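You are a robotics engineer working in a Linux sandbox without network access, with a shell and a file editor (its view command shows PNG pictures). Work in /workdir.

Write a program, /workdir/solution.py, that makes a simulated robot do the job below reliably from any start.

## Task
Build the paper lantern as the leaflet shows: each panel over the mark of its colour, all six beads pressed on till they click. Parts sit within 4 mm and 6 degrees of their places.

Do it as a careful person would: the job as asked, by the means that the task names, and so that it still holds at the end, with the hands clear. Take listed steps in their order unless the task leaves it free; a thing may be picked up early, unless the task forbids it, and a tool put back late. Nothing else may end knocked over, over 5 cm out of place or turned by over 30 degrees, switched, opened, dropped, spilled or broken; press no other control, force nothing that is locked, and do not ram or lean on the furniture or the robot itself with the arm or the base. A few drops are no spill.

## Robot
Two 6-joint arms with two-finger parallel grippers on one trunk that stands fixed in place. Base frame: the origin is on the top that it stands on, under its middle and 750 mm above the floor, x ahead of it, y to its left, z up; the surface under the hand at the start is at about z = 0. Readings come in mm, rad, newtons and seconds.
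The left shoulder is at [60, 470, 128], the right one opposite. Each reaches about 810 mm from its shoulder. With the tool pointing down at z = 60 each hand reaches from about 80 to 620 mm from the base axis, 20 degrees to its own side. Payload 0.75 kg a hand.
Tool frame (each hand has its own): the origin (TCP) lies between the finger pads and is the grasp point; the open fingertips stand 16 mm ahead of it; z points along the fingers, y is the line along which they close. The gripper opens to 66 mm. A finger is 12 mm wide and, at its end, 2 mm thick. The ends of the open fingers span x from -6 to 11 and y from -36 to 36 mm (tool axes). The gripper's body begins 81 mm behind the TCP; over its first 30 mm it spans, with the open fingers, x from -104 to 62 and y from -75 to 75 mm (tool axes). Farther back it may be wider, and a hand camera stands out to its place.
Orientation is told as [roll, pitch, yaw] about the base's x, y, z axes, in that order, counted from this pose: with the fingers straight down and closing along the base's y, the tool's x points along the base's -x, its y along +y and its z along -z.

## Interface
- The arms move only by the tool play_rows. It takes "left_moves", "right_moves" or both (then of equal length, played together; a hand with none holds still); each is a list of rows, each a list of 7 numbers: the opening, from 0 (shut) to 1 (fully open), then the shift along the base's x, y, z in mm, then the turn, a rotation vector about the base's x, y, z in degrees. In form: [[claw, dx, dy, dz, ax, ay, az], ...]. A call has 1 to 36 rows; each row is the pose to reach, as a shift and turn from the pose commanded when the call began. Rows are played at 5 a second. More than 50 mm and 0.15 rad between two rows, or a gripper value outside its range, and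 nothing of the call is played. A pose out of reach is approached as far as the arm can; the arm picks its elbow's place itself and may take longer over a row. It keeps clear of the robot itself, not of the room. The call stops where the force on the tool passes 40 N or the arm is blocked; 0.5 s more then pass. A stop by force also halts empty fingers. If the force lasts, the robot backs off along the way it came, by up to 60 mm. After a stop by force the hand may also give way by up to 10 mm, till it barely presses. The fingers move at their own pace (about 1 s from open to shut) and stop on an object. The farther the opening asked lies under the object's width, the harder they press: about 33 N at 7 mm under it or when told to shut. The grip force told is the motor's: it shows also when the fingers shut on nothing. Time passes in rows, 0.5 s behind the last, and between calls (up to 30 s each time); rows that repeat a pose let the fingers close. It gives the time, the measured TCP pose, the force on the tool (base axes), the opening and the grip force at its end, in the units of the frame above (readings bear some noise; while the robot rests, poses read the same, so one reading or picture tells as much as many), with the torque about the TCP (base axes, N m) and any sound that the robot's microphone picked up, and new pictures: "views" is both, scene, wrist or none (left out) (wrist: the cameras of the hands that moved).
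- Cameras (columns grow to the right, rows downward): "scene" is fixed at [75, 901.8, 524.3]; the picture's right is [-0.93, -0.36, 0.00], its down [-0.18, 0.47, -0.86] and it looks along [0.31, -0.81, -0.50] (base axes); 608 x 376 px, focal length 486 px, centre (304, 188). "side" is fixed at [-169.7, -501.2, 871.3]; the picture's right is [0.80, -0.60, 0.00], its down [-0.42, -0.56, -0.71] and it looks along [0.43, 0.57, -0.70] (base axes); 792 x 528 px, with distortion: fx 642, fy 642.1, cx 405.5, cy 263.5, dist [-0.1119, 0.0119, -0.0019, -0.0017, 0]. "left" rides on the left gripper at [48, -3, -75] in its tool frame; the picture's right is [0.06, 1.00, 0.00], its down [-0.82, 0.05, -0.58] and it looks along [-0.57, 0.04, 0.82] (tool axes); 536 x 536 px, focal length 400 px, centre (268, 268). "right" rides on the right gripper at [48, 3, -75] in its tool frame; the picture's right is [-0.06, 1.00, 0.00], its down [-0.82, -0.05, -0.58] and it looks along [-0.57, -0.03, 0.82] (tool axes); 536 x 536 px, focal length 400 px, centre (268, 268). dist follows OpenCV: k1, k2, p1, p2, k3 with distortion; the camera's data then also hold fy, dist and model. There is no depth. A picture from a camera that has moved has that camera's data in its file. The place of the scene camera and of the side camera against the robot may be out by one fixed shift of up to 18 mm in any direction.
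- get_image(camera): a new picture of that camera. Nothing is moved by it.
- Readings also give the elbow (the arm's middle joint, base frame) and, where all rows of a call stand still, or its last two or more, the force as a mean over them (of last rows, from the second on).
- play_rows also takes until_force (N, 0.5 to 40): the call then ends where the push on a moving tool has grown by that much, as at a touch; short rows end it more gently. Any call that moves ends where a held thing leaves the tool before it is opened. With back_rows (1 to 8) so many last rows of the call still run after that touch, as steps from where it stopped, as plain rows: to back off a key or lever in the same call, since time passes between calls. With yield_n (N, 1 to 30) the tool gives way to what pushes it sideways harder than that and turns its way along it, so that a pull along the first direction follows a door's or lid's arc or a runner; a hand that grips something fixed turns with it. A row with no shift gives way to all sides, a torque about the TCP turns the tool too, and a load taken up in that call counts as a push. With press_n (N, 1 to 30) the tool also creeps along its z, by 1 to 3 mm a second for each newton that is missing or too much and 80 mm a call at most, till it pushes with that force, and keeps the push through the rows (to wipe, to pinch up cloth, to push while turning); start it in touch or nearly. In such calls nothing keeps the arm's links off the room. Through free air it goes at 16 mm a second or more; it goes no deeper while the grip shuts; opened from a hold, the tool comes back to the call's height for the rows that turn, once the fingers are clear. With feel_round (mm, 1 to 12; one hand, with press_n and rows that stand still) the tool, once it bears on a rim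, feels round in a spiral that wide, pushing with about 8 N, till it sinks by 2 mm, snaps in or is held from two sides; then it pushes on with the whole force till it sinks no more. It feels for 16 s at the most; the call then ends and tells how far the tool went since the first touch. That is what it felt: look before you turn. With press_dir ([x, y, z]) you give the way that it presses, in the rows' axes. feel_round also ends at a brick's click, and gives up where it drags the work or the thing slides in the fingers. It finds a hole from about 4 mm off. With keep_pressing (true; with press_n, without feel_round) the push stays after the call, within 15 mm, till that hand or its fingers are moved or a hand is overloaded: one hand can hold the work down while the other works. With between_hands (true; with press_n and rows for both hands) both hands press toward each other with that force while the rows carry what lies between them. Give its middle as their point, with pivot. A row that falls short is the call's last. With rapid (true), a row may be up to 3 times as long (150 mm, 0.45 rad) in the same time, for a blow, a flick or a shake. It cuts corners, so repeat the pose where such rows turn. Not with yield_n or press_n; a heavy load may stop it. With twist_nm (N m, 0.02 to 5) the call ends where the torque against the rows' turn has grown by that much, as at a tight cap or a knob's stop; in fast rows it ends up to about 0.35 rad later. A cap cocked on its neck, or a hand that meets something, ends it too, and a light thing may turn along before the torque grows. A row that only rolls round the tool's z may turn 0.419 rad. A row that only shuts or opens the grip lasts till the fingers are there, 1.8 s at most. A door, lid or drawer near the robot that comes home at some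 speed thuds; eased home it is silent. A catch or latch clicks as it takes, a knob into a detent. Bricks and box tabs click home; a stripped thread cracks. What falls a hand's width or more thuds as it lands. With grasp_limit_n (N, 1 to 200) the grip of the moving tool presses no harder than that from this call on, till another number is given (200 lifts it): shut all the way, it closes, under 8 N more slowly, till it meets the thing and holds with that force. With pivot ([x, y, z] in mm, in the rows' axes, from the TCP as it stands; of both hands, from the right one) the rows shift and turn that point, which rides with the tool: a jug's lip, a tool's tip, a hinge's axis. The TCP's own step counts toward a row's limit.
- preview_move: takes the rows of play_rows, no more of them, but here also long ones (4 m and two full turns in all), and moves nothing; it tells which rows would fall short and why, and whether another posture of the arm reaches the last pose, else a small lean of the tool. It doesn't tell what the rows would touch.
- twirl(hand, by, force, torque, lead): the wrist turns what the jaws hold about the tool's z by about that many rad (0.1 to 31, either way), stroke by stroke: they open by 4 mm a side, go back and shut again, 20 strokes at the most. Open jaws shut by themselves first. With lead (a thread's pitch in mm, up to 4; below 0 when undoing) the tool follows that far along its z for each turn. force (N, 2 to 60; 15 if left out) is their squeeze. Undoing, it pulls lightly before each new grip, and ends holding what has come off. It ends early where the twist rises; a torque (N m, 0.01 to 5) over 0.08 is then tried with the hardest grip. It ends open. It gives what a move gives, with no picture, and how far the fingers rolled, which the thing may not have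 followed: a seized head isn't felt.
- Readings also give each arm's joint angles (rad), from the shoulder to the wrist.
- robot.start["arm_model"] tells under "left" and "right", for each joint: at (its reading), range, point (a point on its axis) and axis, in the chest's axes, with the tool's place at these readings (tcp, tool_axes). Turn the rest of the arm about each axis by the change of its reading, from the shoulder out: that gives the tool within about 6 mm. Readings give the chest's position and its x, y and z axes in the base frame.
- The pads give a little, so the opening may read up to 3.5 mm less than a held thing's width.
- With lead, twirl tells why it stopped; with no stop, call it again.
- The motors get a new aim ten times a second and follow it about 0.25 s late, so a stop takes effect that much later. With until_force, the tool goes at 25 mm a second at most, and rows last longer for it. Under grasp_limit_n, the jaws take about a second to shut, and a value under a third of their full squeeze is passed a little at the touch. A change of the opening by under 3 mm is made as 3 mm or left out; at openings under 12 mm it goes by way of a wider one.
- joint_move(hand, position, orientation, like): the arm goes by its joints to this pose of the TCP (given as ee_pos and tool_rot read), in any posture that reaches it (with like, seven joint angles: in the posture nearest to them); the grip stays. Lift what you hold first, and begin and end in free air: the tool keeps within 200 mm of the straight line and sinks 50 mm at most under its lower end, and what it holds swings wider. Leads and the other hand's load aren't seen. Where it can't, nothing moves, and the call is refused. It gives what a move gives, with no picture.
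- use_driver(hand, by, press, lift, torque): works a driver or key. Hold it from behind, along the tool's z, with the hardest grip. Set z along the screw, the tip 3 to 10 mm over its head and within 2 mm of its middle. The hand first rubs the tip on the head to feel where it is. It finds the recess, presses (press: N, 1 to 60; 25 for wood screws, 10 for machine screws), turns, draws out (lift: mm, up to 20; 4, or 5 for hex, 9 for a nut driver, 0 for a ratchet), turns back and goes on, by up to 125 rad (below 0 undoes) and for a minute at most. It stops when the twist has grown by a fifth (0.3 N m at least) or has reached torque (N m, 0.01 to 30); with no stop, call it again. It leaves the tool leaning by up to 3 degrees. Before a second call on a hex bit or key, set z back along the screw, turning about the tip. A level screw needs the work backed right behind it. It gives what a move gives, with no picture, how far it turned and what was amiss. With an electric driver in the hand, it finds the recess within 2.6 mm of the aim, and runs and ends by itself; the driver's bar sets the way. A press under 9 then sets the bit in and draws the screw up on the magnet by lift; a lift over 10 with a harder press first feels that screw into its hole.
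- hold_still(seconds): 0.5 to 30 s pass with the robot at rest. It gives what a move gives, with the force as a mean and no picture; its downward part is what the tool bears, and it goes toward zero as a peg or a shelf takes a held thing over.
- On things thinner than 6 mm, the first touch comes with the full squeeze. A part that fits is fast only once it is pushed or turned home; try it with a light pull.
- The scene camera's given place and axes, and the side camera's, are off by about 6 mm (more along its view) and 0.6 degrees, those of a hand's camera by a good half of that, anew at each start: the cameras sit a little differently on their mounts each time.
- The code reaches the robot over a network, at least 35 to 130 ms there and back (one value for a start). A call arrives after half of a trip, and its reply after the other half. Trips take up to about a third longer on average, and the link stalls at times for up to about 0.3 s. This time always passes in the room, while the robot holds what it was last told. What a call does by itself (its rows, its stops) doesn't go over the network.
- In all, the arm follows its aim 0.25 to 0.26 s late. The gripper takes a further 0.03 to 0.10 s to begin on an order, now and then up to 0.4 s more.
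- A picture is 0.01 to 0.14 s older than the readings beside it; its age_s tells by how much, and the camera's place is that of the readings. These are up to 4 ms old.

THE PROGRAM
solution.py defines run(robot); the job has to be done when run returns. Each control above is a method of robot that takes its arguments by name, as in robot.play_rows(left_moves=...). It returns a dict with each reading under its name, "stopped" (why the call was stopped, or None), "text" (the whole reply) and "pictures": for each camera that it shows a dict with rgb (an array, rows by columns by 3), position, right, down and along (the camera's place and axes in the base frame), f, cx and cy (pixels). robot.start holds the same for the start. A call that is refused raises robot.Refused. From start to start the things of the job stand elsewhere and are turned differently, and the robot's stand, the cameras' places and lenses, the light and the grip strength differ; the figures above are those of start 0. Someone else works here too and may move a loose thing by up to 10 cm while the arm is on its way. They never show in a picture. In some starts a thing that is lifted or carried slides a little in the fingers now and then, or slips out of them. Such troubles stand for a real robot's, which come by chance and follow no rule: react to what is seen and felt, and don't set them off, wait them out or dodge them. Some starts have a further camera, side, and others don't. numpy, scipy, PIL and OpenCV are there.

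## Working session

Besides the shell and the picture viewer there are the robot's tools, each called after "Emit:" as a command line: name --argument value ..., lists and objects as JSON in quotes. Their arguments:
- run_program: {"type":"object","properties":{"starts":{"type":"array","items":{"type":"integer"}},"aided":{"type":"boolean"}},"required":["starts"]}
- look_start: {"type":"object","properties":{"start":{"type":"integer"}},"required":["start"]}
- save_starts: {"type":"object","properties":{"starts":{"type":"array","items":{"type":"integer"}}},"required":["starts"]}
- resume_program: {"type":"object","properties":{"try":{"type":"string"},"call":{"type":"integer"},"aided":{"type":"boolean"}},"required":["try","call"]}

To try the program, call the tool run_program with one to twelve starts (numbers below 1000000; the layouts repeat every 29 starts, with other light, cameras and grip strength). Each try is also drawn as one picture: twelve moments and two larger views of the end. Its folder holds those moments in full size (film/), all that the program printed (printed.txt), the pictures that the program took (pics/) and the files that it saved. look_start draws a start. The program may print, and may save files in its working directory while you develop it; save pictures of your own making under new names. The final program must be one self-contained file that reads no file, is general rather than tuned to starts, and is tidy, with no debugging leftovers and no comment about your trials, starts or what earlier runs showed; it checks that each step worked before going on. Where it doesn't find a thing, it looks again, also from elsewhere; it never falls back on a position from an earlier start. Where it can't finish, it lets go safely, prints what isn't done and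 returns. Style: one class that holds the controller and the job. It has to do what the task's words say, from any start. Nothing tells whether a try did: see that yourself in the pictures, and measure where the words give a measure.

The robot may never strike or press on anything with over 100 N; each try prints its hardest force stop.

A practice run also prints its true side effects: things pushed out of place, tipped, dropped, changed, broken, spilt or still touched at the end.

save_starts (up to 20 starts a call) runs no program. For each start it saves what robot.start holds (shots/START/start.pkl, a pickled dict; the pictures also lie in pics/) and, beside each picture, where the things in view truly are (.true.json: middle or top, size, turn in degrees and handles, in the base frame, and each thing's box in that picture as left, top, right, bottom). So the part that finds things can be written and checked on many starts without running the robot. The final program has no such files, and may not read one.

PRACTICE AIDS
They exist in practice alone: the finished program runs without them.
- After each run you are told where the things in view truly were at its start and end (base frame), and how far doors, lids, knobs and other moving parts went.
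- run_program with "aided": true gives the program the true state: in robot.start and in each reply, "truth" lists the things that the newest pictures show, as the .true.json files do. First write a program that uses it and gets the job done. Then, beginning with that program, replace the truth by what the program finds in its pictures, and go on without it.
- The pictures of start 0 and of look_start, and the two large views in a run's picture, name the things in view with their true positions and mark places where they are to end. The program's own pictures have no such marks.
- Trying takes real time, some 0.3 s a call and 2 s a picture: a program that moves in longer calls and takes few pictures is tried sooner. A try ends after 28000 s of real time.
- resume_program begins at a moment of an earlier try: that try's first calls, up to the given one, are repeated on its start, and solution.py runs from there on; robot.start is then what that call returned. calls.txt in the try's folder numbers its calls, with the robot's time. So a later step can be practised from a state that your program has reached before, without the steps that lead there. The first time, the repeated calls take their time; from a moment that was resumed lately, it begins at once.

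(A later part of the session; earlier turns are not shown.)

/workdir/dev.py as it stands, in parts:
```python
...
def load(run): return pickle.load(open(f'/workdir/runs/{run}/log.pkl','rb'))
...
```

Emit:
run_program --starts '[243,245,246,247,248,254,256,258,233,234,237,241]'

```text
start 243: the program ran to its end; ended at 1366 s after 743 calls; force stops 0; side effects: none; picture: runs/076_start243/film.png
truly, at the start (base frame, mm): lantern base middle [247.0, 142.0, 20.0], turned 177.0 degrees; bamboo post middle [470.0, 505.0, 90.0], turned -90.0 degrees; bamboo post middle [470.0, 430.0, 90.0], turned -90.0 degrees; bamboo post middle [470.0, 355.0, 90.0], turned -90.0 degrees; bamboo post middle [410.0, 505.0, 90.0], turned -90.0 degrees; bamboo post middle [410.0, 430.0, 90.0], turned -90.0 degrees; bamboo post middle [410.0, 355.0, 90.0], turned -90.0 degrees; battery candle middle [274.0, 492.0, 42.0], turned 176.0 degrees; lantern roof middle [189.0, -114.0, 30.0], turned 5.0 degrees; red lantern panel middle [478.0, -41.0, 84.0], turned -87.0 degrees; yellow lantern panel middle [432.0, -44.0, 84.0], turned -87.0 degrees; green lantern panel middle [386.0, -46.0, 84.0], turned -87.0 degrees; red lantern panel middle [436.0, -134.0, 84.0], turned -87.0 degrees; yellow lantern panel middle [390.0, -136.0, 84.0], turned -87.0 degrees; green lantern panel middle [482.0, -131.0, 84.0], turned -87.0 degrees; gold bead middle [373.0, 526.0, 18.0], turned 45.0 degrees
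truly, at the end (base frame, mm): lantern base middle [247.0, 142.0, 20.0], turned 177.0 degrees; bamboo post middle [210.0, 215.0, 90.0], turned -155.0 degrees; bamboo post middle [292.0, 210.0, 90.0], turned -134.0 degrees; bamboo post middle [329.0, 137.0, 90.0], turned -134.0 degrees; bamboo post middle [164.0, 147.0, 90.0], turned -153.0 degrees; bamboo post middle [202.0, 73.0, 90.0], turned -155.0 degrees; bamboo post middle [283.0, 69.0, 90.0], turned -143.0 degrees; battery candle middle [247.0, 143.0, 66.0], turned 129.0 degrees; lantern roof middle [247.0, 142.0, 174.0], turned -4.0 degrees; red lantern panel middle [250.0, 213.0, 100.0], turned -4.0 degrees; yellow lantern panel middle [187.0, 180.0, 100.0], turned -124.0 degrees; green lantern panel middle [310.0, 174.0, 100.0], turned -63.0 degrees; red lantern panel middle [242.0, 71.0, 100.0], turned -4.0 degrees; yellow lantern panel middle [305.0, 103.0, 100.0], turned -124.0 degrees; green lantern panel middle [183.0, 111.0, 100.0], turned -63.0 degrees; gold bead middle [292.0, 210.0, 170.0], turned -11.0 degrees
At 780 s: the bead is not where it was
The lantern is built.

start 245: the program ran to its end; ended at 1416 s after 773 calls; force stops 0; side effects: none; picture: runs/076_start245/film.png
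truly, at the start (base frame, mm): lantern base middle [230.0, 166.0, 20.0], turned -175.0 degrees; bamboo post middle [460.0, 502.0, 90.0], turned -93.0 degrees; bamboo post middle [456.0, 427.0, 90.0], turned -93.0 degrees; bamboo post middle [453.0, 353.0, 90.0], turned -93.0 degrees; bamboo post middle [400.0, 505.0, 90.0], turned -93.0 degrees; bamboo post middle [396.0, 430.0, 90.0], turned -93.0 degrees; bamboo post middle [393.0, 355.0, 90.0], turned -93.0 degrees; battery candle middle [212.0, 535.0, 42.0], turned -62.0 degrees; lantern roof middle [188.0, -90.0, 30.0], turned -175.0 degrees; red lantern panel middle [463.0, -52.0, 84.0], turned -84.0 degrees; yellow lantern panel middle [417.0, -57.0, 84.0], turned -84.0 degrees; green lantern panel middle [372.0, -63.0, 84.0], turned -84.0 degrees; red lantern panel middle [428.0, -147.0, 84.0], turned -84.0 degrees; yellow lantern panel middle [382.0, -152.0, 84.0], turned -84.0 degrees; green lantern panel middle [473.0, -142.0, 84.0], turned -84.0 degrees; gold bead middle [219.0, 467.0, 18.0], turned 0.0 degrees
truly, at the end (base frame, mm): lantern base middle [230.0, 166.0, 20.0], turned -175.0 degrees; bamboo post middle [183.0, 233.0, 90.0], turned -165.0 degrees; bamboo post middle [149.0, 159.0, 90.0], turned -165.0 degrees; bamboo post middle [195.0, 91.0, 90.0], turned -145.0 degrees; bamboo post middle [265.0, 240.0, 90.0], turned -144.0 degrees; bamboo post middle [312.0, 172.0, 90.0], turned -147.0 degrees; bamboo post middle [277.0, 98.0, 90.0], turned -128.0 degrees; battery candle middle [230.0, 165.0, 66.0], turned -80.0 degrees; lantern roof middle [230.0, 165.0, 174.0], turned -175.0 degrees; red lantern panel middle [225.0, 236.0, 100.0], turned 5.0 degrees; yellow lantern panel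 middle [166.0, 196.0, 100.0], turned -115.0 degrees; green lantern panel middle [172.0, 126.0, 100.0], turned -55.0 degrees; red lantern panel middle [237.0, 95.0, 100.0], turned 5.0 degrees; yellow lantern panel middle [294.0, 136.0, 100.0], turned -115.0 degrees; green lantern panel middle [288.0, 207.0, 100.0], turned -55.0 degrees; gold bead middle [266.0, 240.0, 170.0], turned -46.0 degrees
At 456 s: the bead is not where it was
The lantern is built.

start 246: the program ran to its end; ended at 1396 s after 744 calls; force stops 0; side effects: none; picture: runs/076_start246/film.png
truly, at the start (base frame, mm): lantern base middle [278.0, 168.0, 20.0], turned -73.0 degrees; bamboo post middle [470.0, 505.0, 90.0], turned -90.0 degrees; bamboo post middle [470.0, 430.0, 90.0], turned -90.0 degrees; bamboo post middle [470.0, 355.0, 90.0], turned -90.0 degrees; bamboo post middle [410.0, 505.0, 90.0], turned -90.0 degrees; bamboo post middle [410.0, 430.0, 90.0], turned -90.0 degrees; bamboo post middle [410.0, 355.0, 90.0], turned -90.0 degrees; battery candle middle [260.0, 502.0, 42.0], turned -111.0 degrees; lantern roof middle [217.0, -110.0, 30.0], turned -80.0 degrees; red lantern panel middle [471.0, -48.0, 84.0], turned -92.0 degrees; yellow lantern panel middle [425.0, -47.0, 84.0], turned -92.0 degrees; green lantern panel middle [379.0, -46.0, 84.0], turned -92.0 degrees; red lantern panel middle [422.0, -137.0, 84.0], turned -92.0 degrees; yellow lantern panel middle [377.0, -136.0, 84.0], turned -92.0 degrees; green lantern panel middle [468.0, -138.0, 84.0], turned -92.0 degrees; gold bead middle [213.0, 396.0, 18.0], turned -112.0 degrees
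truly, at the end (base frame, mm): lantern base middle [278.0, 168.0, 20.0], turned -73.0 degrees; bamboo post middle [255.0, 247.0, 90.0], turned -144.0 degrees; bamboo post middle [335.0, 228.0, 90.0], turned -139.0 degrees; bamboo post middle [358.0, 150.0, 90.0], turned -123.0 degrees; bamboo post middle [198.0, 188.0, 90.0], turned -143.0 degrees; bamboo post middle [221.0, 109.0, 90.0], turned -145.0 degrees; bamboo post middle [301.0, 90.0, 90.0], turned -145.0 degrees; battery candle middle [279.0, 169.0, 66.0], turned 177.0 degrees; lantern roof middle [278.0, 169.0, 174.0], turned -74.0 degrees; red lantern panel middle [209.0, 149.0, 100.0], turned -74.0 degrees; yellow lantern panel middle [294.0, 238.0, 100.0], turned -12.0 degrees; green lantern panel middle [330.0, 120.0, 100.0], turned -133.0 degrees; red lantern panel middle [346.0, 188.0, 100.0], turned -74.0 degrees; yellow lantern panel middle [262.0, 99.0, 100.0], turned -13.0 degrees; green lantern panel middle [226.0, 218.0, 100.0], turned -134.0 degrees; gold bead middle [221.0, 110.0, 170.0], turned -141.0 degrees
The lantern is built.

start 247: the program ran to its end; ended at 1326 s after 725 calls; force stops 0; side effects: none; picture: runs/076_start247/film.png
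truly, at the start (base frame, mm): lantern base middle [273.0, 176.0, 20.0], turned -92.0 degrees; bamboo post middle [470.0, 505.0, 90.0], turned -90.0 degrees; bamboo post middle [470.0, 430.0, 90.0], turned -90.0 degrees; bamboo post middle [470.0, 355.0, 90.0], turned -90.0 degrees; bamboo post middle [410.0, 505.0, 90.0], turned -90.0 degrees; bamboo post middle [410.0, 430.0, 90.0], turned -90.0 degrees; bamboo post middle [410.0, 355.0, 90.0], turned -90.0 degrees; battery candle middle [206.0, 359.0, 42.0], turned -107.0 degrees; lantern roof middle [231.0, -175.0, 30.0], turned 66.0 degrees; red lantern panel middle [473.0, -77.0, 84.0], turned -98.0 degrees; yellow lantern panel middle [427.0, -71.0, 84.0], turned -98.0 degrees; green lantern panel middle [382.0, -64.0, 84.0], turned -98.0 degrees; red lantern panel middle [415.0, -160.0, 84.0], turned -98.0 degrees; yellow lantern panel middle [369.0, -154.0, 84.0], turned -98.0 degrees; green lantern panel middle [460.0, -166.0, 84.0], turned -98.0 degrees; gold bead middle [389.0, 563.0, 10.0], turned -31.0 degrees
truly, at the end (base frame, mm): lantern base middle [273.0, 177.0, 20.0], turned -92.0 degrees; bamboo post middle [204.0, 220.0, 90.0], turned -163.0 degrees; bamboo post middle [201.0, 138.0, 90.0], turned -162.0 degrees; bamboo post middle [270.0, 94.0, 90.0], turned -160.0 degrees; bamboo post middle [277.0, 258.0, 90.0], turned -142.0 degrees; bamboo post middle [346.0, 215.0, 90.0], turned -122.0 degrees; bamboo post middle [343.0, 133.0, 90.0], turned -121.0 degrees; battery candle middle [273.0, 176.0, 66.0], turned -158.0 degrees; lantern roof middle [273.0, 177.0, 174.0], turned 88.0 degrees; red lantern panel middle [202.0, 178.0, 100.0], turned -92.0 degrees; yellow lantern panel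 middle [311.0, 237.0, 100.0], turned -32.0 degrees; green lantern panel middle [307.0, 114.0, 100.0], turned 29.0 degrees; red lantern panel middle [344.0, 174.0, 100.0], turned -93.0 degrees; yellow lantern panel middle [236.0, 116.0, 100.0], turned -32.0 degrees; green lantern panel middle [240.0, 240.0, 100.0], turned 28.0 degrees; gold bead middle [203.0, 221.0, 170.0], turned -135.0 degrees
At 540 s: the bead is not where it was
The lantern is built.

start 248: the program ran to its end; ended at 1386 s after 860 calls; force stops 0; side effects: none; picture: runs/076_start248/film.png
truly, at the start (base frame, mm): lantern base middle [279.0, 170.0, 20.0], turned -97.0 degrees; bamboo post middle [458.0, 486.0, 90.0], turned -92.0 degrees; bamboo post middle [456.0, 411.0, 90.0], turned -92.0 degrees; bamboo post middle [454.0, 336.0, 90.0], turned -92.0 degrees; bamboo post middle [398.0, 488.0, 90.0], turned -92.0 degrees; bamboo post middle [396.0, 413.0, 90.0], turned -92.0 degrees; bamboo post middle [394.0, 338.0, 90.0], turned -92.0 degrees; battery candle middle [256.0, 463.0, 42.0], turned 17.0 degrees; lantern roof middle [252.0, -74.0, 30.0], turned 100.0 degrees; red lantern panel middle [483.0, -39.0, 84.0], turned -90.0 degrees; yellow lantern panel middle [437.0, -39.0, 84.0], turned -90.0 degrees; green lantern panel middle [391.0, -39.0, 84.0], turned -90.0 degrees; red lantern panel middle [437.0, -129.0, 84.0], turned -90.0 degrees; yellow lantern panel middle [391.0, -129.0, 84.0], turned -90.0 degrees; green lantern panel middle [483.0, -129.0, 84.0], turned -90.0 degrees; gold bead middle [262.0, 382.0, 18.0], turned -116.0 degrees
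truly, at the end (base frame, mm): lantern base middle [279.0, 170.0, 20.0], turned -97.0 degrees; bamboo post middle [213.0, 220.0, 90.0], turned -147.0 degrees; bamboo post middle [204.0, 138.0, 90.0], turned -147.0 degrees; bamboo post middle [269.0, 89.0, 90.0], turned -147.0 degrees; bamboo post middle [289.0, 252.0, 90.0], turned -128.0 degrees; bamboo post middle [354.0, 203.0, 90.0], turned -107.0 degrees; bamboo post middle [345.0, 121.0, 90.0], turned -127.0 degrees; battery candle middle [279.0, 170.0, 66.0], turned -65.0 degrees; lantern roof middle [279.0, 170.0, 174.0], turned 143.0 degrees; red lantern panel middle [209.0, 179.0, 100.0], turned -98.0 degrees; yellow lantern panel middle [322.0, 228.0, 100.0], turned -37.0 degrees; green lantern panel middle [307.0, 106.0, 100.0], turned 23.0 degrees; red lantern panel middle [349.0, 162.0, 100.0], turned -98.0 degrees; yellow lantern panel middle [237.0, 114.0, 100.0], turned -36.0 degrees; green lantern panel middle [251.0, 236.0, 100.0], turned 24.0 degrees; gold bead middle [269.0, 89.0, 170.0], turned -160.0 degrees
The lantern is built.

start 254: the program ran to its end; ended at 1325 s after 742 calls; force stops 0; side effects: none; picture: runs/076_start254/film.png
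truly, at the start (base frame, mm): lantern base middle [236.0, 171.0, 20.0], turned -19.0 degrees; bamboo post middle [470.0, 505.0, 90.0], turned -90.0 degrees; bamboo post middle [470.0, 430.0, 90.0], turned -90.0 degrees; bamboo post middle [470.0, 355.0, 90.0], turned -90.0 degrees; bamboo post middle [410.0, 505.0, 90.0], turned -90.0 degrees; bamboo post middle [410.0, 430.0, 90.0], turned -90.0 degrees; bamboo post middle [410.0, 355.0, 90.0], turned -90.0 degrees; battery candle middle [294.0, 433.0, 42.0], turned -180.0 degrees; lantern roof middle [206.0, -87.0, 30.0], turned -1.0 degrees; red lantern panel middle [489.0, -35.0, 84.0], turned -90.0 degrees; yellow lantern panel middle [443.0, -35.0, 84.0], turned -90.0 degrees; green lantern panel middle [397.0, -35.0, 84.0], turned -90.0 degrees; red lantern panel middle [443.0, -125.0, 84.0], turned -90.0 degrees; yellow lantern panel middle [397.0, -125.0, 84.0], turned -90.0 degrees; green lantern panel middle [489.0, -125.0, 84.0], turned -90.0 degrees; gold bead middle [428.0, 467.0, 18.0], turned -48.0 degrees
truly, at the end (base frame, mm): lantern base middle [236.0, 171.0, 20.0], turned -19.0 degrees; bamboo post middle [220.0, 251.0, 90.0], turned -137.0 degrees; bamboo post middle [298.0, 226.0, 90.0], turned -135.0 degrees; bamboo post middle [314.0, 145.0, 90.0], turned -129.0 degrees; bamboo post middle [159.0, 197.0, 90.0], turned -169.0 degrees; bamboo post middle [175.0, 117.0, 90.0], turned -168.0 degrees; bamboo post middle [252.0, 91.0, 90.0], turned -144.0 degrees; battery candle middle [236.0, 171.0, 66.0], turned 147.0 degrees; lantern roof middle [236.0, 171.0, 174.0], turned 41.0 degrees; red lantern panel middle [259.0, 238.0, 100.0], turned -19.0 degrees; yellow lantern panel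 middle [189.0, 225.0, 100.0], turned -138.0 degrees; green lantern panel middle [305.0, 185.0, 100.0], turned -79.0 degrees; red lantern panel middle [214.0, 104.0, 100.0], turned -19.0 degrees; yellow lantern panel middle [283.0, 118.0, 100.0], turned -139.0 degrees; green lantern panel middle [166.0, 158.0, 100.0], turned -79.0 degrees; gold bead middle [298.0, 226.0, 170.0], turned -135.0 degrees
At 544 s: the bead is not where it was
The lantern is built.

start 256: the program ran to its end; ended at 1341 s after 735 calls; force stops 0; side effects: none; picture: runs/076_start256/film.png
truly, at the start (base frame, mm): lantern base middle [293.0, 169.0, 20.0], turned -88.0 degrees; bamboo post middle [450.0, 505.0, 90.0], turned -91.0 degrees; bamboo post middle [449.0, 430.0, 90.0], turned -91.0 degrees; bamboo post middle [449.0, 355.0, 90.0], turned -91.0 degrees; bamboo post middle [390.0, 505.0, 90.0], turned -91.0 degrees; bamboo post middle [389.0, 430.0, 90.0], turned -91.0 degrees; bamboo post middle [389.0, 355.0, 90.0], turned -91.0 degrees; battery candle middle [220.0, 334.0, 42.0], turned 78.0 degrees; lantern roof middle [201.0, -132.0, 30.0], turned -155.0 degrees; red lantern panel middle [489.0, -35.0, 84.0], turned -90.0 degrees; yellow lantern panel middle [443.0, -35.0, 84.0], turned -90.0 degrees; green lantern panel middle [397.0, -35.0, 84.0], turned -90.0 degrees; red lantern panel middle [443.0, -125.0, 84.0], turned -90.0 degrees; yellow lantern panel middle [397.0, -125.0, 84.0], turned -90.0 degrees; green lantern panel middle [489.0, -125.0, 84.0], turned -90.0 degrees; gold bead middle [270.0, 390.0, 18.0], turned -45.0 degrees
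truly, at the end (base frame, mm): lantern base middle [293.0, 169.0, 20.0], turned -88.0 degrees; bamboo post middle [220.0, 208.0, 90.0], turned -137.0 degrees; bamboo post middle [223.0, 125.0, 90.0], turned -158.0 degrees; bamboo post middle [296.0, 87.0, 90.0], turned -138.0 degrees; bamboo post middle [289.0, 251.0, 90.0], turned -137.0 degrees; bamboo post middle [362.0, 213.0, 90.0], turned -135.0 degrees; bamboo post middle [365.0, 132.0, 90.0], turned -117.0 degrees; lantern roof middle [292.0, 169.0, 174.0], turned -147.0 degrees; red lantern panel middle [222.0, 167.0, 100.0], turned -88.0 degrees; yellow lantern panel middle [325.0, 233.0, 100.0], turned -27.0 degrees; green lantern panel middle [331.0, 110.0, 100.0], turned 32.0 degrees; red lantern panel middle [363.0, 173.0, 100.0], turned -87.0 degrees; yellow lantern panel middle [260.0, 107.0, 100.0], turned -27.0 degrees; green lantern panel middle [254.0, 230.0, 100.0], turned 33.0 degrees; gold bead middle [365.0, 133.0, 170.0], turned -79.0 degrees; gold bead middle [296.0, 88.0, 170.0], turned 38.0 degrees
At 252 s: the candle is not where it was
The lantern is built.

start 258: the program ran to its end; ended at 1377 s after 726 calls; force stops 0; side effects: none; picture: runs/076_start258/film.png
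truly, at the start (base frame, mm): lantern base middle [301.0, 185.0, 20.0], turned -94.0 degrees; bamboo post middle [470.0, 505.0, 90.0], turned -90.0 degrees; bamboo post middle [470.0, 430.0, 90.0], turned -90.0 degrees; bamboo post middle [470.0, 355.0, 90.0], turned -90.0 degrees; bamboo post middle [410.0, 505.0, 90.0], turned -90.0 degrees; bamboo post middle [410.0, 430.0, 90.0], turned -90.0 degrees; bamboo post middle [410.0, 355.0, 90.0], turned -90.0 degrees; battery candle middle [219.0, 511.0, 42.0], turned 3.0 degrees; lantern roof middle [194.0, -111.0, 30.0], turned -129.0 degrees; red lantern panel middle [470.0, -48.0, 84.0], turned -85.0 degrees; yellow lantern panel middle [424.0, -52.0, 84.0], turned -85.0 degrees; green lantern panel middle [378.0, -56.0, 84.0], turned -85.0 degrees; red lantern panel middle [432.0, -142.0, 84.0], turned -85.0 degrees; yellow lantern panel middle [386.0, -146.0, 84.0], turned -85.0 degrees; green lantern panel middle [477.0, -138.0, 84.0], turned -85.0 degrees; gold bead middle [203.0, 346.0, 18.0], turned 167.0 degrees
truly, at the end (base frame, mm): lantern base middle [301.0, 185.0, 20.0], turned -94.0 degrees; bamboo post middle [233.0, 231.0, 90.0], turned -142.0 degrees; bamboo post middle [227.0, 149.0, 90.0], turned -146.0 degrees; bamboo post middle [295.0, 104.0, 90.0], turned -144.0 degrees; bamboo post middle [307.0, 267.0, 90.0], turned -124.0 degrees; bamboo post middle [375.0, 221.0, 90.0], turned -125.0 degrees; bamboo post middle [369.0, 139.0, 90.0], turned -125.0 degrees; battery candle middle [300.0, 185.0, 66.0], turned -178.0 degrees; lantern roof middle [301.0, 185.0, 174.0], turned -94.0 degrees; red lantern panel middle [231.0, 191.0, 100.0], turned -95.0 degrees; yellow lantern panel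 middle [341.0, 244.0, 100.0], turned -34.0 degrees; green lantern panel middle [332.0, 122.0, 100.0], turned 26.0 degrees; red lantern panel middle [372.0, 181.0, 100.0], turned -94.0 degrees; yellow lantern panel middle [261.0, 127.0, 100.0], turned -34.0 degrees; green lantern panel middle [269.0, 250.0, 100.0], turned 26.0 degrees; gold bead middle [369.0, 139.0, 170.0], turned 135.0 degrees
The lantern is built.

start 233: the program ran to its end; ended at 1415 s after 1015 calls; force stops 0; side effects: none; picture: runs/076_start233/film.png
truly, at the start (base frame, mm): lantern base middle [231.0, 127.0, 20.0], turned 178.0 degrees; bamboo post middle [470.0, 505.0, 90.0], turned -90.0 degrees; bamboo post middle [470.0, 430.0, 90.0], turned -90.0 degrees; bamboo post middle [470.0, 355.0, 90.0], turned -90.0 degrees; bamboo post middle [410.0, 505.0, 90.0], turned -90.0 degrees; bamboo post middle [410.0, 430.0, 90.0], turned -90.0 degrees; bamboo post middle [410.0, 355.0, 90.0], turned -90.0 degrees; battery candle middle [333.0, 561.0, 37.0], turned -122.0 degrees; lantern roof middle [191.0, -90.0, 30.0], turned 175.0 degrees; red lantern panel middle [478.0, -76.0, 84.0], turned -95.0 degrees; yellow lantern panel middle [432.0, -72.0, 84.0], turned -95.0 degrees; green lantern panel middle [387.0, -68.0, 84.0], turned -95.0 degrees; red lantern panel middle [425.0, -162.0, 84.0], turned -95.0 degrees; yellow lantern panel middle [379.0, -158.0, 84.0], turned -95.0 degrees; green lantern panel middle [471.0, -166.0, 84.0], turned -95.0 degrees; gold bead middle [248.0, 447.0, 18.0], turned -172.0 degrees
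truly, at the end (base frame, mm): lantern base middle [231.0, 127.0, 20.0], turned 178.0 degrees; bamboo post middle [192.0, 199.0, 90.0], turned -152.0 degrees; bamboo post middle [149.0, 129.0, 90.0], turned -172.0 degrees; bamboo post middle [188.0, 57.0, 90.0], turned -172.0 degrees; bamboo post middle [274.0, 196.0, 90.0], turned -132.0 degrees; bamboo post middle [312.0, 124.0, 90.0], turned -132.0 degrees; bamboo post middle [270.0, 54.0, 90.0], turned -133.0 degrees; battery candle middle [231.0, 127.0, 66.0], turned 103.0 degrees; lantern roof middle [231.0, 127.0, 174.0], turned 178.0 degrees; red lantern panel middle [233.0, 197.0, 100.0], turned -2.0 degrees; yellow lantern panel middle [170.0, 164.0, 100.0], turned -122.0 degrees; green lantern panel middle [167.0, 93.0, 100.0], turned -61.0 degrees; red lantern panel middle [228.0, 56.0, 100.0], turned -3.0 degrees; yellow lantern panel middle [290.0, 89.0, 100.0], turned -122.0 degrees; green lantern panel middle [292.0, 161.0, 100.0], turned -62.0 degrees; gold bead middle [312.0, 123.0, 170.0], turned 161.0 degrees
The lantern is built.

start 234: the program ran to its end; ended at 1509 s after 778 calls; force stops 0; side effects: none; picture: runs/076_start234/film.png
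truly, at the start (base frame, mm): lantern base middle [285.0, 129.0, 20.0], turned -83.0 degrees; bamboo post middle [470.0, 455.0, 90.0], turned -90.0 degrees; bamboo post middle [470.0, 380.0, 90.0], turned -90.0 degrees; bamboo post middle [470.0, 305.0, 90.0], turned -90.0 degrees; bamboo post middle [410.0, 455.0, 90.0], turned -90.0 degrees; bamboo post middle [410.0, 380.0, 90.0], turned -90.0 degrees; bamboo post middle [410.0, 305.0, 90.0], turned -90.0 degrees; battery candle middle [215.0, 424.0, 42.0], turned 81.0 degrees; lantern roof middle [184.0, -151.0, 30.0], turned -151.0 degrees; red lantern panel middle [469.0, -110.0, 84.0], turned -87.0 degrees; yellow lantern panel middle [423.0, -113.0, 84.0], turned -87.0 degrees; green lantern panel middle [377.0, -115.0, 84.0], turned -87.0 degrees; red lantern panel middle [429.0, -202.0, 84.0], turned -87.0 degrees; yellow lantern panel middle [383.0, -205.0, 84.0], turned -87.0 degrees; green lantern panel middle [475.0, -200.0, 84.0], turned -87.0 degrees; gold bead middle [272.0, 344.0, 18.0], turned -105.0 degrees
truly, at the end (base frame, mm): lantern base middle [295.0, 125.0, 20.0], turned -91.0 degrees; bamboo post middle [297.0, 207.0, 90.0], turned -142.0 degrees; bamboo post middle [367.0, 165.0, 90.0], turned -122.0 degrees; bamboo post middle [365.0, 82.0, 90.0], turned -144.0 degrees; bamboo post middle [225.0, 168.0, 90.0], turned -162.0 degrees; bamboo post middle [223.0, 86.0, 90.0], turned -156.0 degrees; bamboo post middle [293.0, 43.0, 90.0], turned -141.0 degrees; battery candle middle [294.0, 125.0, 66.0], turned -58.0 degrees; lantern roof middle [295.0, 125.0, 174.0], turned -151.0 degrees; red lantern panel middle [224.0, 127.0, 100.0], turned -91.0 degrees; yellow lantern panel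 middle [332.0, 185.0, 100.0], turned -31.0 degrees; green lantern panel middle [329.0, 63.0, 100.0], turned 28.0 degrees; red lantern panel middle [366.0, 124.0, 100.0], turned -92.0 degrees; yellow lantern panel middle [258.0, 65.0, 100.0], turned -30.0 degrees; green lantern panel middle [261.0, 188.0, 100.0], turned 29.0 degrees; gold bead middle [366.0, 83.0, 170.0], turned -140.0 degrees
At 861 s: the lantern is not where it was
At 1087 s: the panel is not where it was
The lantern is built.

start 237: the program ran to its end; ended at 1870 s after 1117 calls; force stops 0; side effects: none; picture: runs/076_start237/film.png
truly, at the start (base frame, mm): lantern base middle [293.0, 174.0, 20.0], turned -90.0 degrees; bamboo post middle [469.0, 503.0, 90.0], turned -90.0 degrees; bamboo post middle [469.0, 428.0, 90.0], turned -90.0 degrees; bamboo post middle [468.0, 353.0, 90.0], turned -90.0 degrees; bamboo post middle [409.0, 503.0, 90.0], turned -90.0 degrees; bamboo post middle [409.0, 428.0, 90.0], turned -90.0 degrees; bamboo post middle [408.0, 353.0, 90.0], turned -90.0 degrees; battery candle middle [201.0, 425.0, 42.0], turned -18.0 degrees; lantern roof middle [226.0, -87.0, 30.0], turned -18.0 degrees; red lantern panel middle [463.0, -56.0, 84.0], turned -92.0 degrees; yellow lantern panel middle [417.0, -55.0, 84.0], turned -92.0 degrees; green lantern panel middle [371.0, -54.0, 84.0], turned -92.0 degrees; red lantern panel middle [414.0, -145.0, 84.0], turned -92.0 degrees; yellow lantern panel middle [368.0, -144.0, 84.0], turned -92.0 degrees; green lantern panel middle [460.0, -146.0, 84.0], turned -92.0 degrees; gold bead middle [242.0, 502.0, 18.0], turned 59.0 degrees
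truly, at the end (base frame, mm): lantern base middle [294.0, 163.0, 20.0], turned -97.0 degrees; bamboo post middle [229.0, 213.0, 90.0], turned -168.0 degrees; bamboo post middle [218.0, 132.0, 90.0], turned -168.0 degrees; bamboo post middle [284.0, 82.0, 90.0], turned -168.0 degrees; bamboo post middle [305.0, 245.0, 90.0], turned -148.0 degrees; bamboo post middle [370.0, 195.0, 90.0], turned -128.0 degrees; bamboo post middle [359.0, 113.0, 90.0], turned -128.0 degrees; battery candle middle [295.0, 163.0, 66.0], turned 135.0 degrees; lantern roof middle [294.0, 164.0, 174.0], turned 22.0 degrees; red lantern panel middle [224.0, 172.0, 100.0], turned -98.0 degrees; yellow lantern panel middle [338.0, 220.0, 100.0], turned -37.0 degrees; green lantern panel middle [321.0, 98.0, 100.0], turned 22.0 degrees; red lantern panel middle [364.0, 153.0, 100.0], turned -98.0 degrees; yellow lantern panel middle [251.0, 106.0, 100.0], turned -37.0 degrees; green lantern panel middle [267.0, 230.0, 100.0], turned 22.0 degrees; gold bead middle [370.0, 195.0, 170.0], turned -2.0 degrees
At 832 s: the bead does not go on
At 885 s: the bead does not go on
At 1091 s: the lantern is not where it was
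The lantern is built.

start 241: the program ran to its end; ended at 1301 s after 707 calls; force stops 0; side effects: none; picture: runs/076_start241/film.png
truly, at the start (base frame, mm): lantern base middle [297.0, 148.0, 20.0], turned -92.0 degrees; bamboo post middle [470.0, 455.0, 90.0], turned -90.0 degrees; bamboo post middle [470.0, 380.0, 90.0], turned -90.0 degrees; bamboo post middle [470.0, 305.0, 90.0], turned -90.0 degrees; bamboo post middle [410.0, 455.0, 90.0], turned -90.0 degrees; bamboo post middle [410.0, 380.0, 90.0], turned -90.0 degrees; bamboo post middle [410.0, 305.0, 90.0], turned -90.0 degrees; battery candle middle [287.0, 512.0, 37.0], turned 180.0 degrees; lantern roof middle [256.0, -160.0, 30.0], turned -4.0 degrees; red lantern panel middle [478.0, -99.0, 84.0], turned -89.0 degrees; yellow lantern panel middle [432.0, -100.0, 84.0], turned -89.0 degrees; green lantern panel middle [386.0, -101.0, 84.0], turned -89.0 degrees; red lantern panel middle [434.0, -190.0, 84.0], turned -89.0 degrees; yellow lantern panel middle [388.0, -191.0, 84.0], turned -89.0 degrees; green lantern panel middle [480.0, -189.0, 84.0], turned -89.0 degrees; gold bead middle [246.0, 374.0, 18.0], turned -25.0 degrees
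truly, at the end (base frame, mm): lantern base middle [297.0, 148.0, 20.0], turned -92.0 degrees; bamboo post middle [228.0, 191.0, 90.0], turned -149.0 degrees; bamboo post middle [225.0, 109.0, 90.0], turned -154.0 degrees; bamboo post middle [294.0, 66.0, 90.0], turned -155.0 degrees; bamboo post middle [300.0, 230.0, 90.0], turned -142.0 degrees; bamboo post middle [369.0, 186.0, 90.0], turned -122.0 degrees; bamboo post middle [366.0, 104.0, 90.0], turned -122.0 degrees; battery candle middle [298.0, 147.0, 66.0], turned 88.0 degrees; lantern roof middle [297.0, 148.0, 174.0], turned 28.0 degrees; red lantern panel middle [226.0, 150.0, 100.0], turned -92.0 degrees; yellow lantern panel middle [335.0, 209.0, 100.0], turned -32.0 degrees; green lantern panel middle [330.0, 85.0, 100.0], turned 28.0 degrees; red lantern panel middle [367.0, 146.0, 100.0], turned -92.0 degrees; yellow lantern panel middle [259.0, 88.0, 100.0], turned -31.0 degrees; green lantern panel middle [263.0, 211.0, 100.0], turned 28.0 degrees; gold bead middle [369.0, 186.0, 170.0], turned -41.0 degrees
The lantern is built.
```

```bash
cd /workdir; ls runs/076_start234 runs/076_start234/film; ls runs/076_start234/pics | wc -l; head -5 runs/076_start234/calls.txt; cmp solution.py final_v1.py && echo same
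```

```text
runs/076_start234:
calls.txt
film
film.png
pics
printed.txt
solution.py

runs/076_start234/film:
00_0s.png
01_51s.png
02_89s.png
03_146s.png
04_227s.png
05_355s.png
06_500s.png
07_692s.png
08_855s.png
09_1057s.png
10_1249s.png
11_1509s.png
354
1 1.0 s play_rows
2 1.1 s get_image
3 2.2 s play_rows
4 2.3 s get_image
5 4.2 s play_rows
same
```

View /workdir/runs/076_start256/film.png

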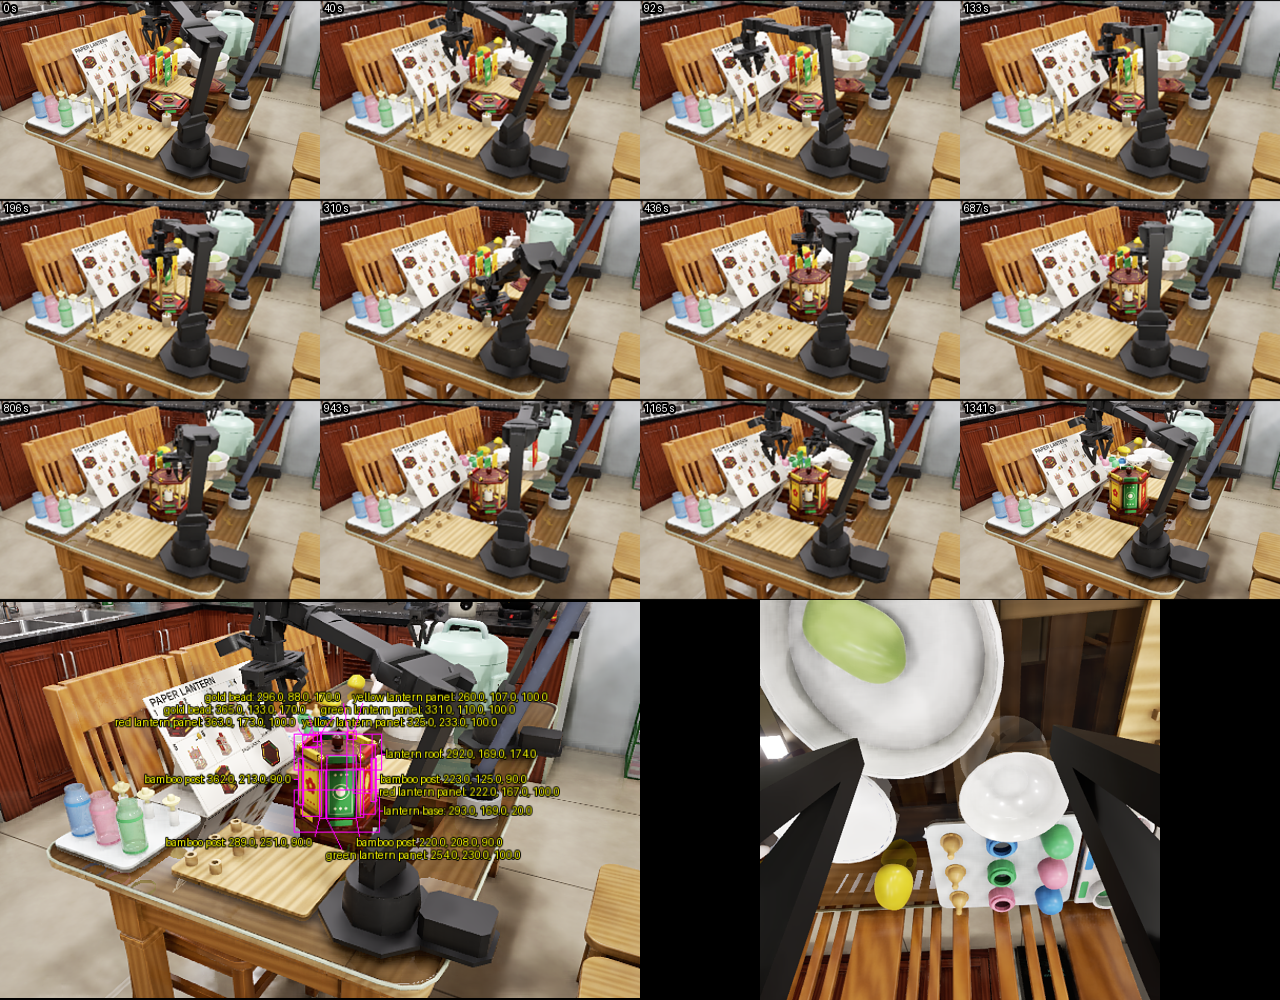

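View /workdir/runs/076_start237/film.png

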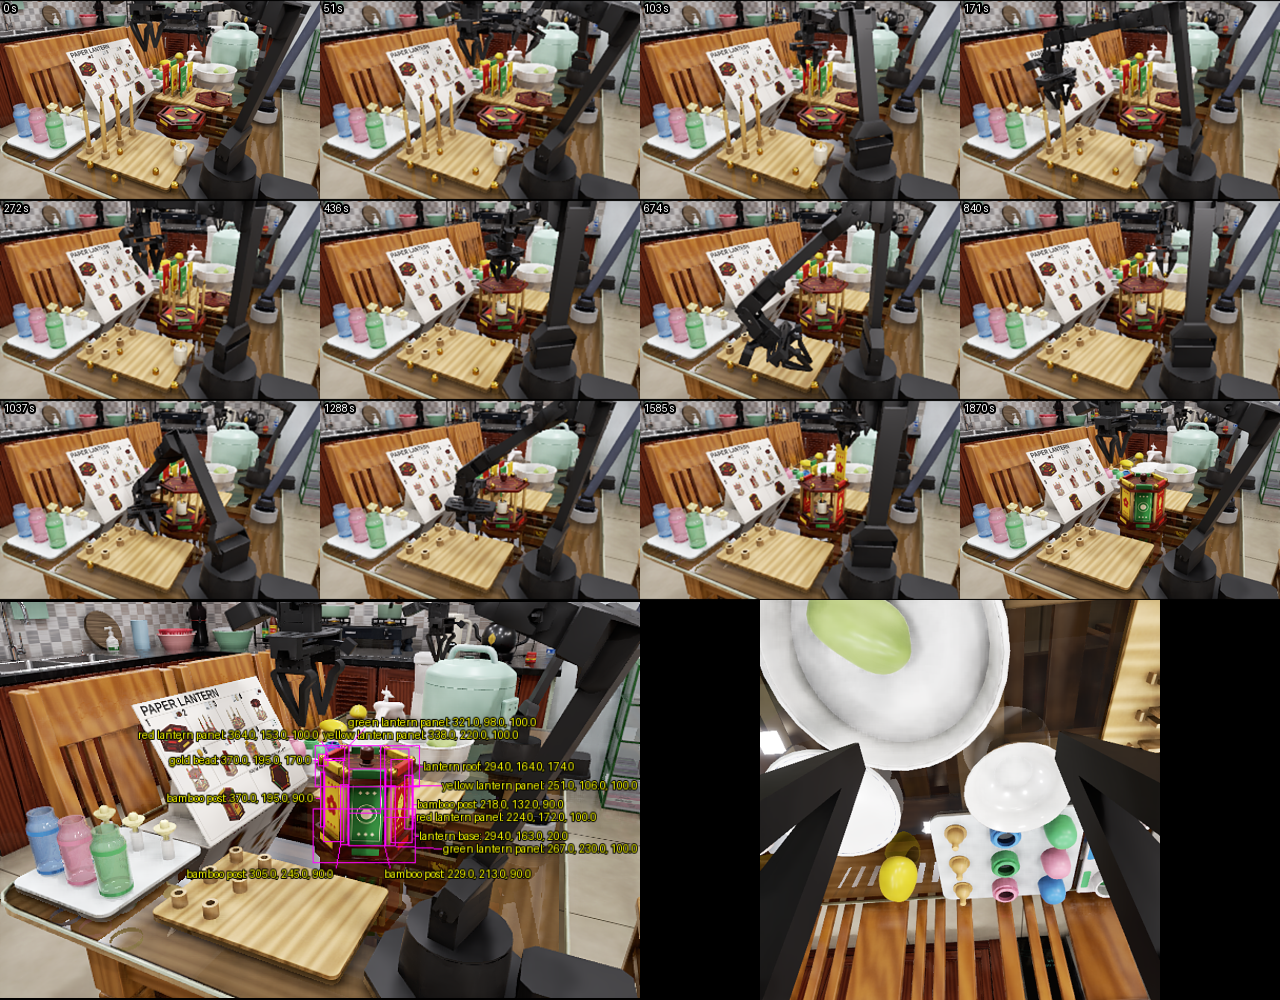

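```bash
cd /workdir && ls runs/076_start237/pics | head -5; awk '$2>740 && $2<1100' runs/076_start237/calls.txt | grep -v preview | awk '{printf "%s:%s:%s ", $1,$2,substr($4,1,1)}'; echo; echo; awk '$2>700 && $2<880' runs/076_start234/calls.txt | grep -v preview | awk '{printf "%s:%s:%s ", $1,$2,substr($4,1,1)}'; cat runs/076_start237/pics/$(ls runs/076_start237/pics | grep json | sed -n 100p)
```

```text
000_left.json
000_left.png
000_right.json
000_right.png
000_scene.json
571:741.5:p 572:743.0:p 573:744.4:p 574:746.1:p 575:752.8:p 576:752.9:g 577:757.0:p 578:757.2:g 579:763.4:p 580:763.5:g 581:769.9:p 582:770.1:g 583:771.8:p 584:773.5:p 585:775.1:p 586:777.0:p 587:778.4:p 588:780.0:p 589:786.1:p 590:786.2:g 591:789.2:p 592:790.8:p 593:792.3:p 594:793.5:p 595:794.8:p 596:794.9:g 597:797.0:p 598:798.4:p 599:799.7:p 600:800.9:p 601:801.0:g 602:803.6:p 603:805.0:p 604:806.3:p 605:806.4:g 606:808.7:p 607:810.3:p 608:811.8:p 609:813.0:p 610:813.1:g 611:815.0:p 612:816.7:p 613:818.3:p 614:820.0:p 615:821.4:p 616:822.7:p 617:822.8:g 618:824.7:p 619:826.3:p 620:828.0:p 621:829.4:p 622:830.7:p 623:831.9:p 624:832.7:p 625:834.7:p 626:835.5:p 627:837.4:p 628:837.6:g 629:840.0:p 630:841.6:p 631:843.3:p 632:844.7:p 633:846.0:p 634:846.1:g 635:848.0:p 636:849.6:p 637:851.1:p 638:852.3:p 639:852.4:g 640:854.3:p 641:856.0:p 642:857.2:p 643:858.5:p 644:858.6:g 645:860.5:p 646:862.1:p 647:863.8:p 648:865.2:p 649:866.5:p 650:866.6:g 651:868.5:p 652:870.1:p 653:871.8:p 654:873.2:p 655:874.5:p 656:874.6:g 657:876.4:p 658:878.1:p 659:879.7:p 660:881.4:p 661:882.8:p 662:884.1:p 663:885.3:p 664:886.2:p 665:888.2:p 666:889.0:p 667:896.0:p 668:896.2:g 669:898.1:p 670:899.7:p 671:901.2:p 672:902.6:p 673:904.3:p 674:907.8:p 675:907.9:g 676:909.8:p 677:909.9:g 680:912.2:p 681:912.4:g 682:914.5:p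 683:914.6:g 684:916.7:p 685:916.8:g 686:918.7:p 687:918.8:g 688:924.9:p 689:925.0:g 690:929.3:p 691:929.4:g 692:935.5:p 693:935.6:g 694:946.8:p 695:946.9:g 696:948.7:p 697:950.6:p 698:952.2:p 699:953.9:p 700:959.7:p 701:959.8:g 702:961.8:p 703:963.4:p 704:965.1:p 705:966.7:p 706:968.4:p 707:970.0:p 708:971.4:p 709:972.7:p 710:974.7:p 711:976.0:p 712:978.0:p 713:979.4:p 714:981.5:p 715:982.9:p 716:985.0:p 717:986.4:p 718:987.6:p 719:989.3:p 720:989.4:g 721:990.9:p 722:991.0:g 723:992.9:p 724:993.0:g 725:997.4:p 726:997.5:g 727:1001.7:p 728:1001.8:g 729:1007.9:p 730:1008.0:g 731:1012.7:p 732:1012.9:g 733:1014.6:p 734:1016.2:p 735:1018.3:p 736:1019.9:p 737:1021.6:p 738:1035.0:p 739:1035.1:g 740:1036.9:p 741:1038.6:p 742:1040.3:p 743:1041.9:p 744:1043.6:p 745:1045.0:p 746:1046.7:p 747:1054.2:p 748:1054.3:g 749:1058.4:p 750:1058.5:g 751:1064.7:p 752:1064.8:g 753:1077.0:p 754:1077.1:g 755:1078.9:p 756:1080.5:p 757:1082.2:p 758:1084.2:p 759:1085.8:p 760:1087.5:p 761:1090.9:p 762:1091.3:g 763:1092.3:p 764:1094.2:p 765:1095.0:p 766:1097.1:p 767:1098.1:p 

409:701.1:p 410:701.2:g 411:702.6:p 412:702.8:g 413:704.6:p 414:704.8:g 415:708.9:p 416:709.0:g 420:713.7:p 421:713.8:g 425:720.5:p 426:720.6:g 428:731.4:p 429:731.5:g 430:733.2:p 431:734.9:p 432:736.9:p 433:738.3:p 434:739.9:p 435:745.2:p 436:745.3:g 437:747.2:p 438:748.8:p 439:750.2:p 440:751.5:p 441:753.5:p 442:754.7:p 443:756.8:p 444:758.2:p 445:759.4:p 446:760.8:p 447:760.9:g 448:762.4:p 449:762.5:g 450:764.4:p 451:764.5:g 452:769.3:p 453:769.4:g 454:773.6:p 455:773.7:g 456:780.1:p 457:780.2:g 458:792.2:p 459:794.2:p 460:794.3:g 461:796.1:p 462:797.7:p 463:799.7:p 464:801.1:p 465:802.8:p 466:811.3:p 467:811.4:g 468:813.4:p 469:815.0:p 470:816.6:p 471:818.0:p 472:819.7:p 473:823.6:p 474:823.8:g 475:827.1:p 476:827.2:g 477:833.4:p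 478:833.5:g 479:846.0:p 480:846.1:g 481:847.9:p 482:849.5:p 483:851.1:p 484:852.7:p 485:854.8:p 486:856.2:p 487:857.8:p 488:861.3:p 489:861.4:g 490:862.4:p 491:864.5:p 492:865.3:p 493:868.0:p 494:869.0:p 495:872.1:p 496:872.2:g 497:875.1:p 498:878.0:p 499:878.1:g 500:879.9:p {"position": [201.8, 186.9, 359.0], "right": [0.1479, 0.9889, 0.0168], "down": [0.85, -0.1357, 0.5091], "along": [0.5056, -0.061, -0.8605], "f": 400.1, "cx": 268.0, "cy": 268.0, "age_s": 0.07}
```

```bash
cd /workdir && ls runs/076_start237/pics | grep png | tr '\n' ' ' | cut -c1-300; cat > t80.py <<'EOF'
import sys,glob,json,cv2,numpy as np
run=sys.argv[1]; calls=[l.split() for l in open(f'runs/{run}/calls.txt')]
gets=[(int(c[0]),float(c[1])) for c in calls if c[-1]=='get_image']
files=sorted(f for f in glob.glob(f'runs/{run}/pics/*.png') if '/000_' not in f)
ims=[]
for (c,t),f in zip(gets,files):
    if int(sys.argv[2])<=c<=int(sys.argv[3]):
        im=cv2.imread(f); j=json.load(open(f[:-3]+'json')); print(c,t,f[-14:],j['position'],j['along'])
        cv2.putText(im,f'{c} {t:.0f}s',(5,22),0,.8,(0,255,255),2); ims.append(cv2.resize(im,None,fx=.7,fy=.7,interpolation=cv2.INTER_AREA))
while len(ims)%4: ims.append(ims[0]*0)
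cv2.imwrite('v/a.png',np.vstack([np.hstack(ims[i:i+4]) for i in range(0,len(ims),4)]))
EOF
python3 t80.py 076_start237 720 775
```

```text
000_left.png 000_right.png 000_scene.png 000_side.png 002_left.png 004_right.png 009_left.png 012_left.png 014_left.png 017_left.png 020_left.png 023_left.png 025_left.png 028_left.png 032_right.png 034_right.png 037_right.png 041_left.png 043_left.png 046_left.png 048_left.png 059_left.png 074_left
720 989.4 s/465_left.png [179.6, 510.0, 168.7] [0.1374, 0.0592, -0.9887]
722 991.0 s/471_left.png [177.7, 510.0, 166.7] [0.1365, 0.059, -0.9889]
724 993.0 s/474_left.png [220.0, 526.3, 160.2] [-0.1532, -0.0713, -0.9856]
726 997.5 s/601_left.png [182.8, 515.5, 152.2] [0.241, 0.0635, -0.9684]
728 1001.8 s/618_left.png [335.7, 385.1, 138.8] [-0.2839, -0.342, -0.8958]
730 1008.0 s/625_left.png [228.9, 385.8, 130.9] [0.6695, -0.2673, -0.6931]
732 1012.9 s/628_left.png [304.6, 445.9, 124.6] [0.0952, -0.754, -0.65]
739 1035.1 s/630_left.png [320.4, 343.1, 166.6] [0.0598, 0.0862, -0.9945]
748 1054.3 s/632_left.png [329.1, 352.6, 152.9] [0.1696, 0.0372, -0.9849]
750 1058.5 s/640_left.png [212.3, 181.3, 289.0] [0.2261, -0.5036, -0.8338]
752 1064.8 s/646_left.png [200.5, 179.0, 287.4] [0.2326, -0.5139, -0.8258]
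754 1077.1 s/652_left.png [201.6, 178.4, 284.7] [0.2389, -0.518, -0.8214]
762 1091.3 s/656_left.png [203.0, 174.8, 283.3] [0.2291, -0.5047, -0.8323]
769 1101.2 s/661_left.png [209.5, 167.8, 284.9] [0.1893, -0.4249, -0.8852]
772 1106.6 s/668_left.png [206.1, 168.2, 285.0] [0.1974, -0.4445, -0.8737]
```

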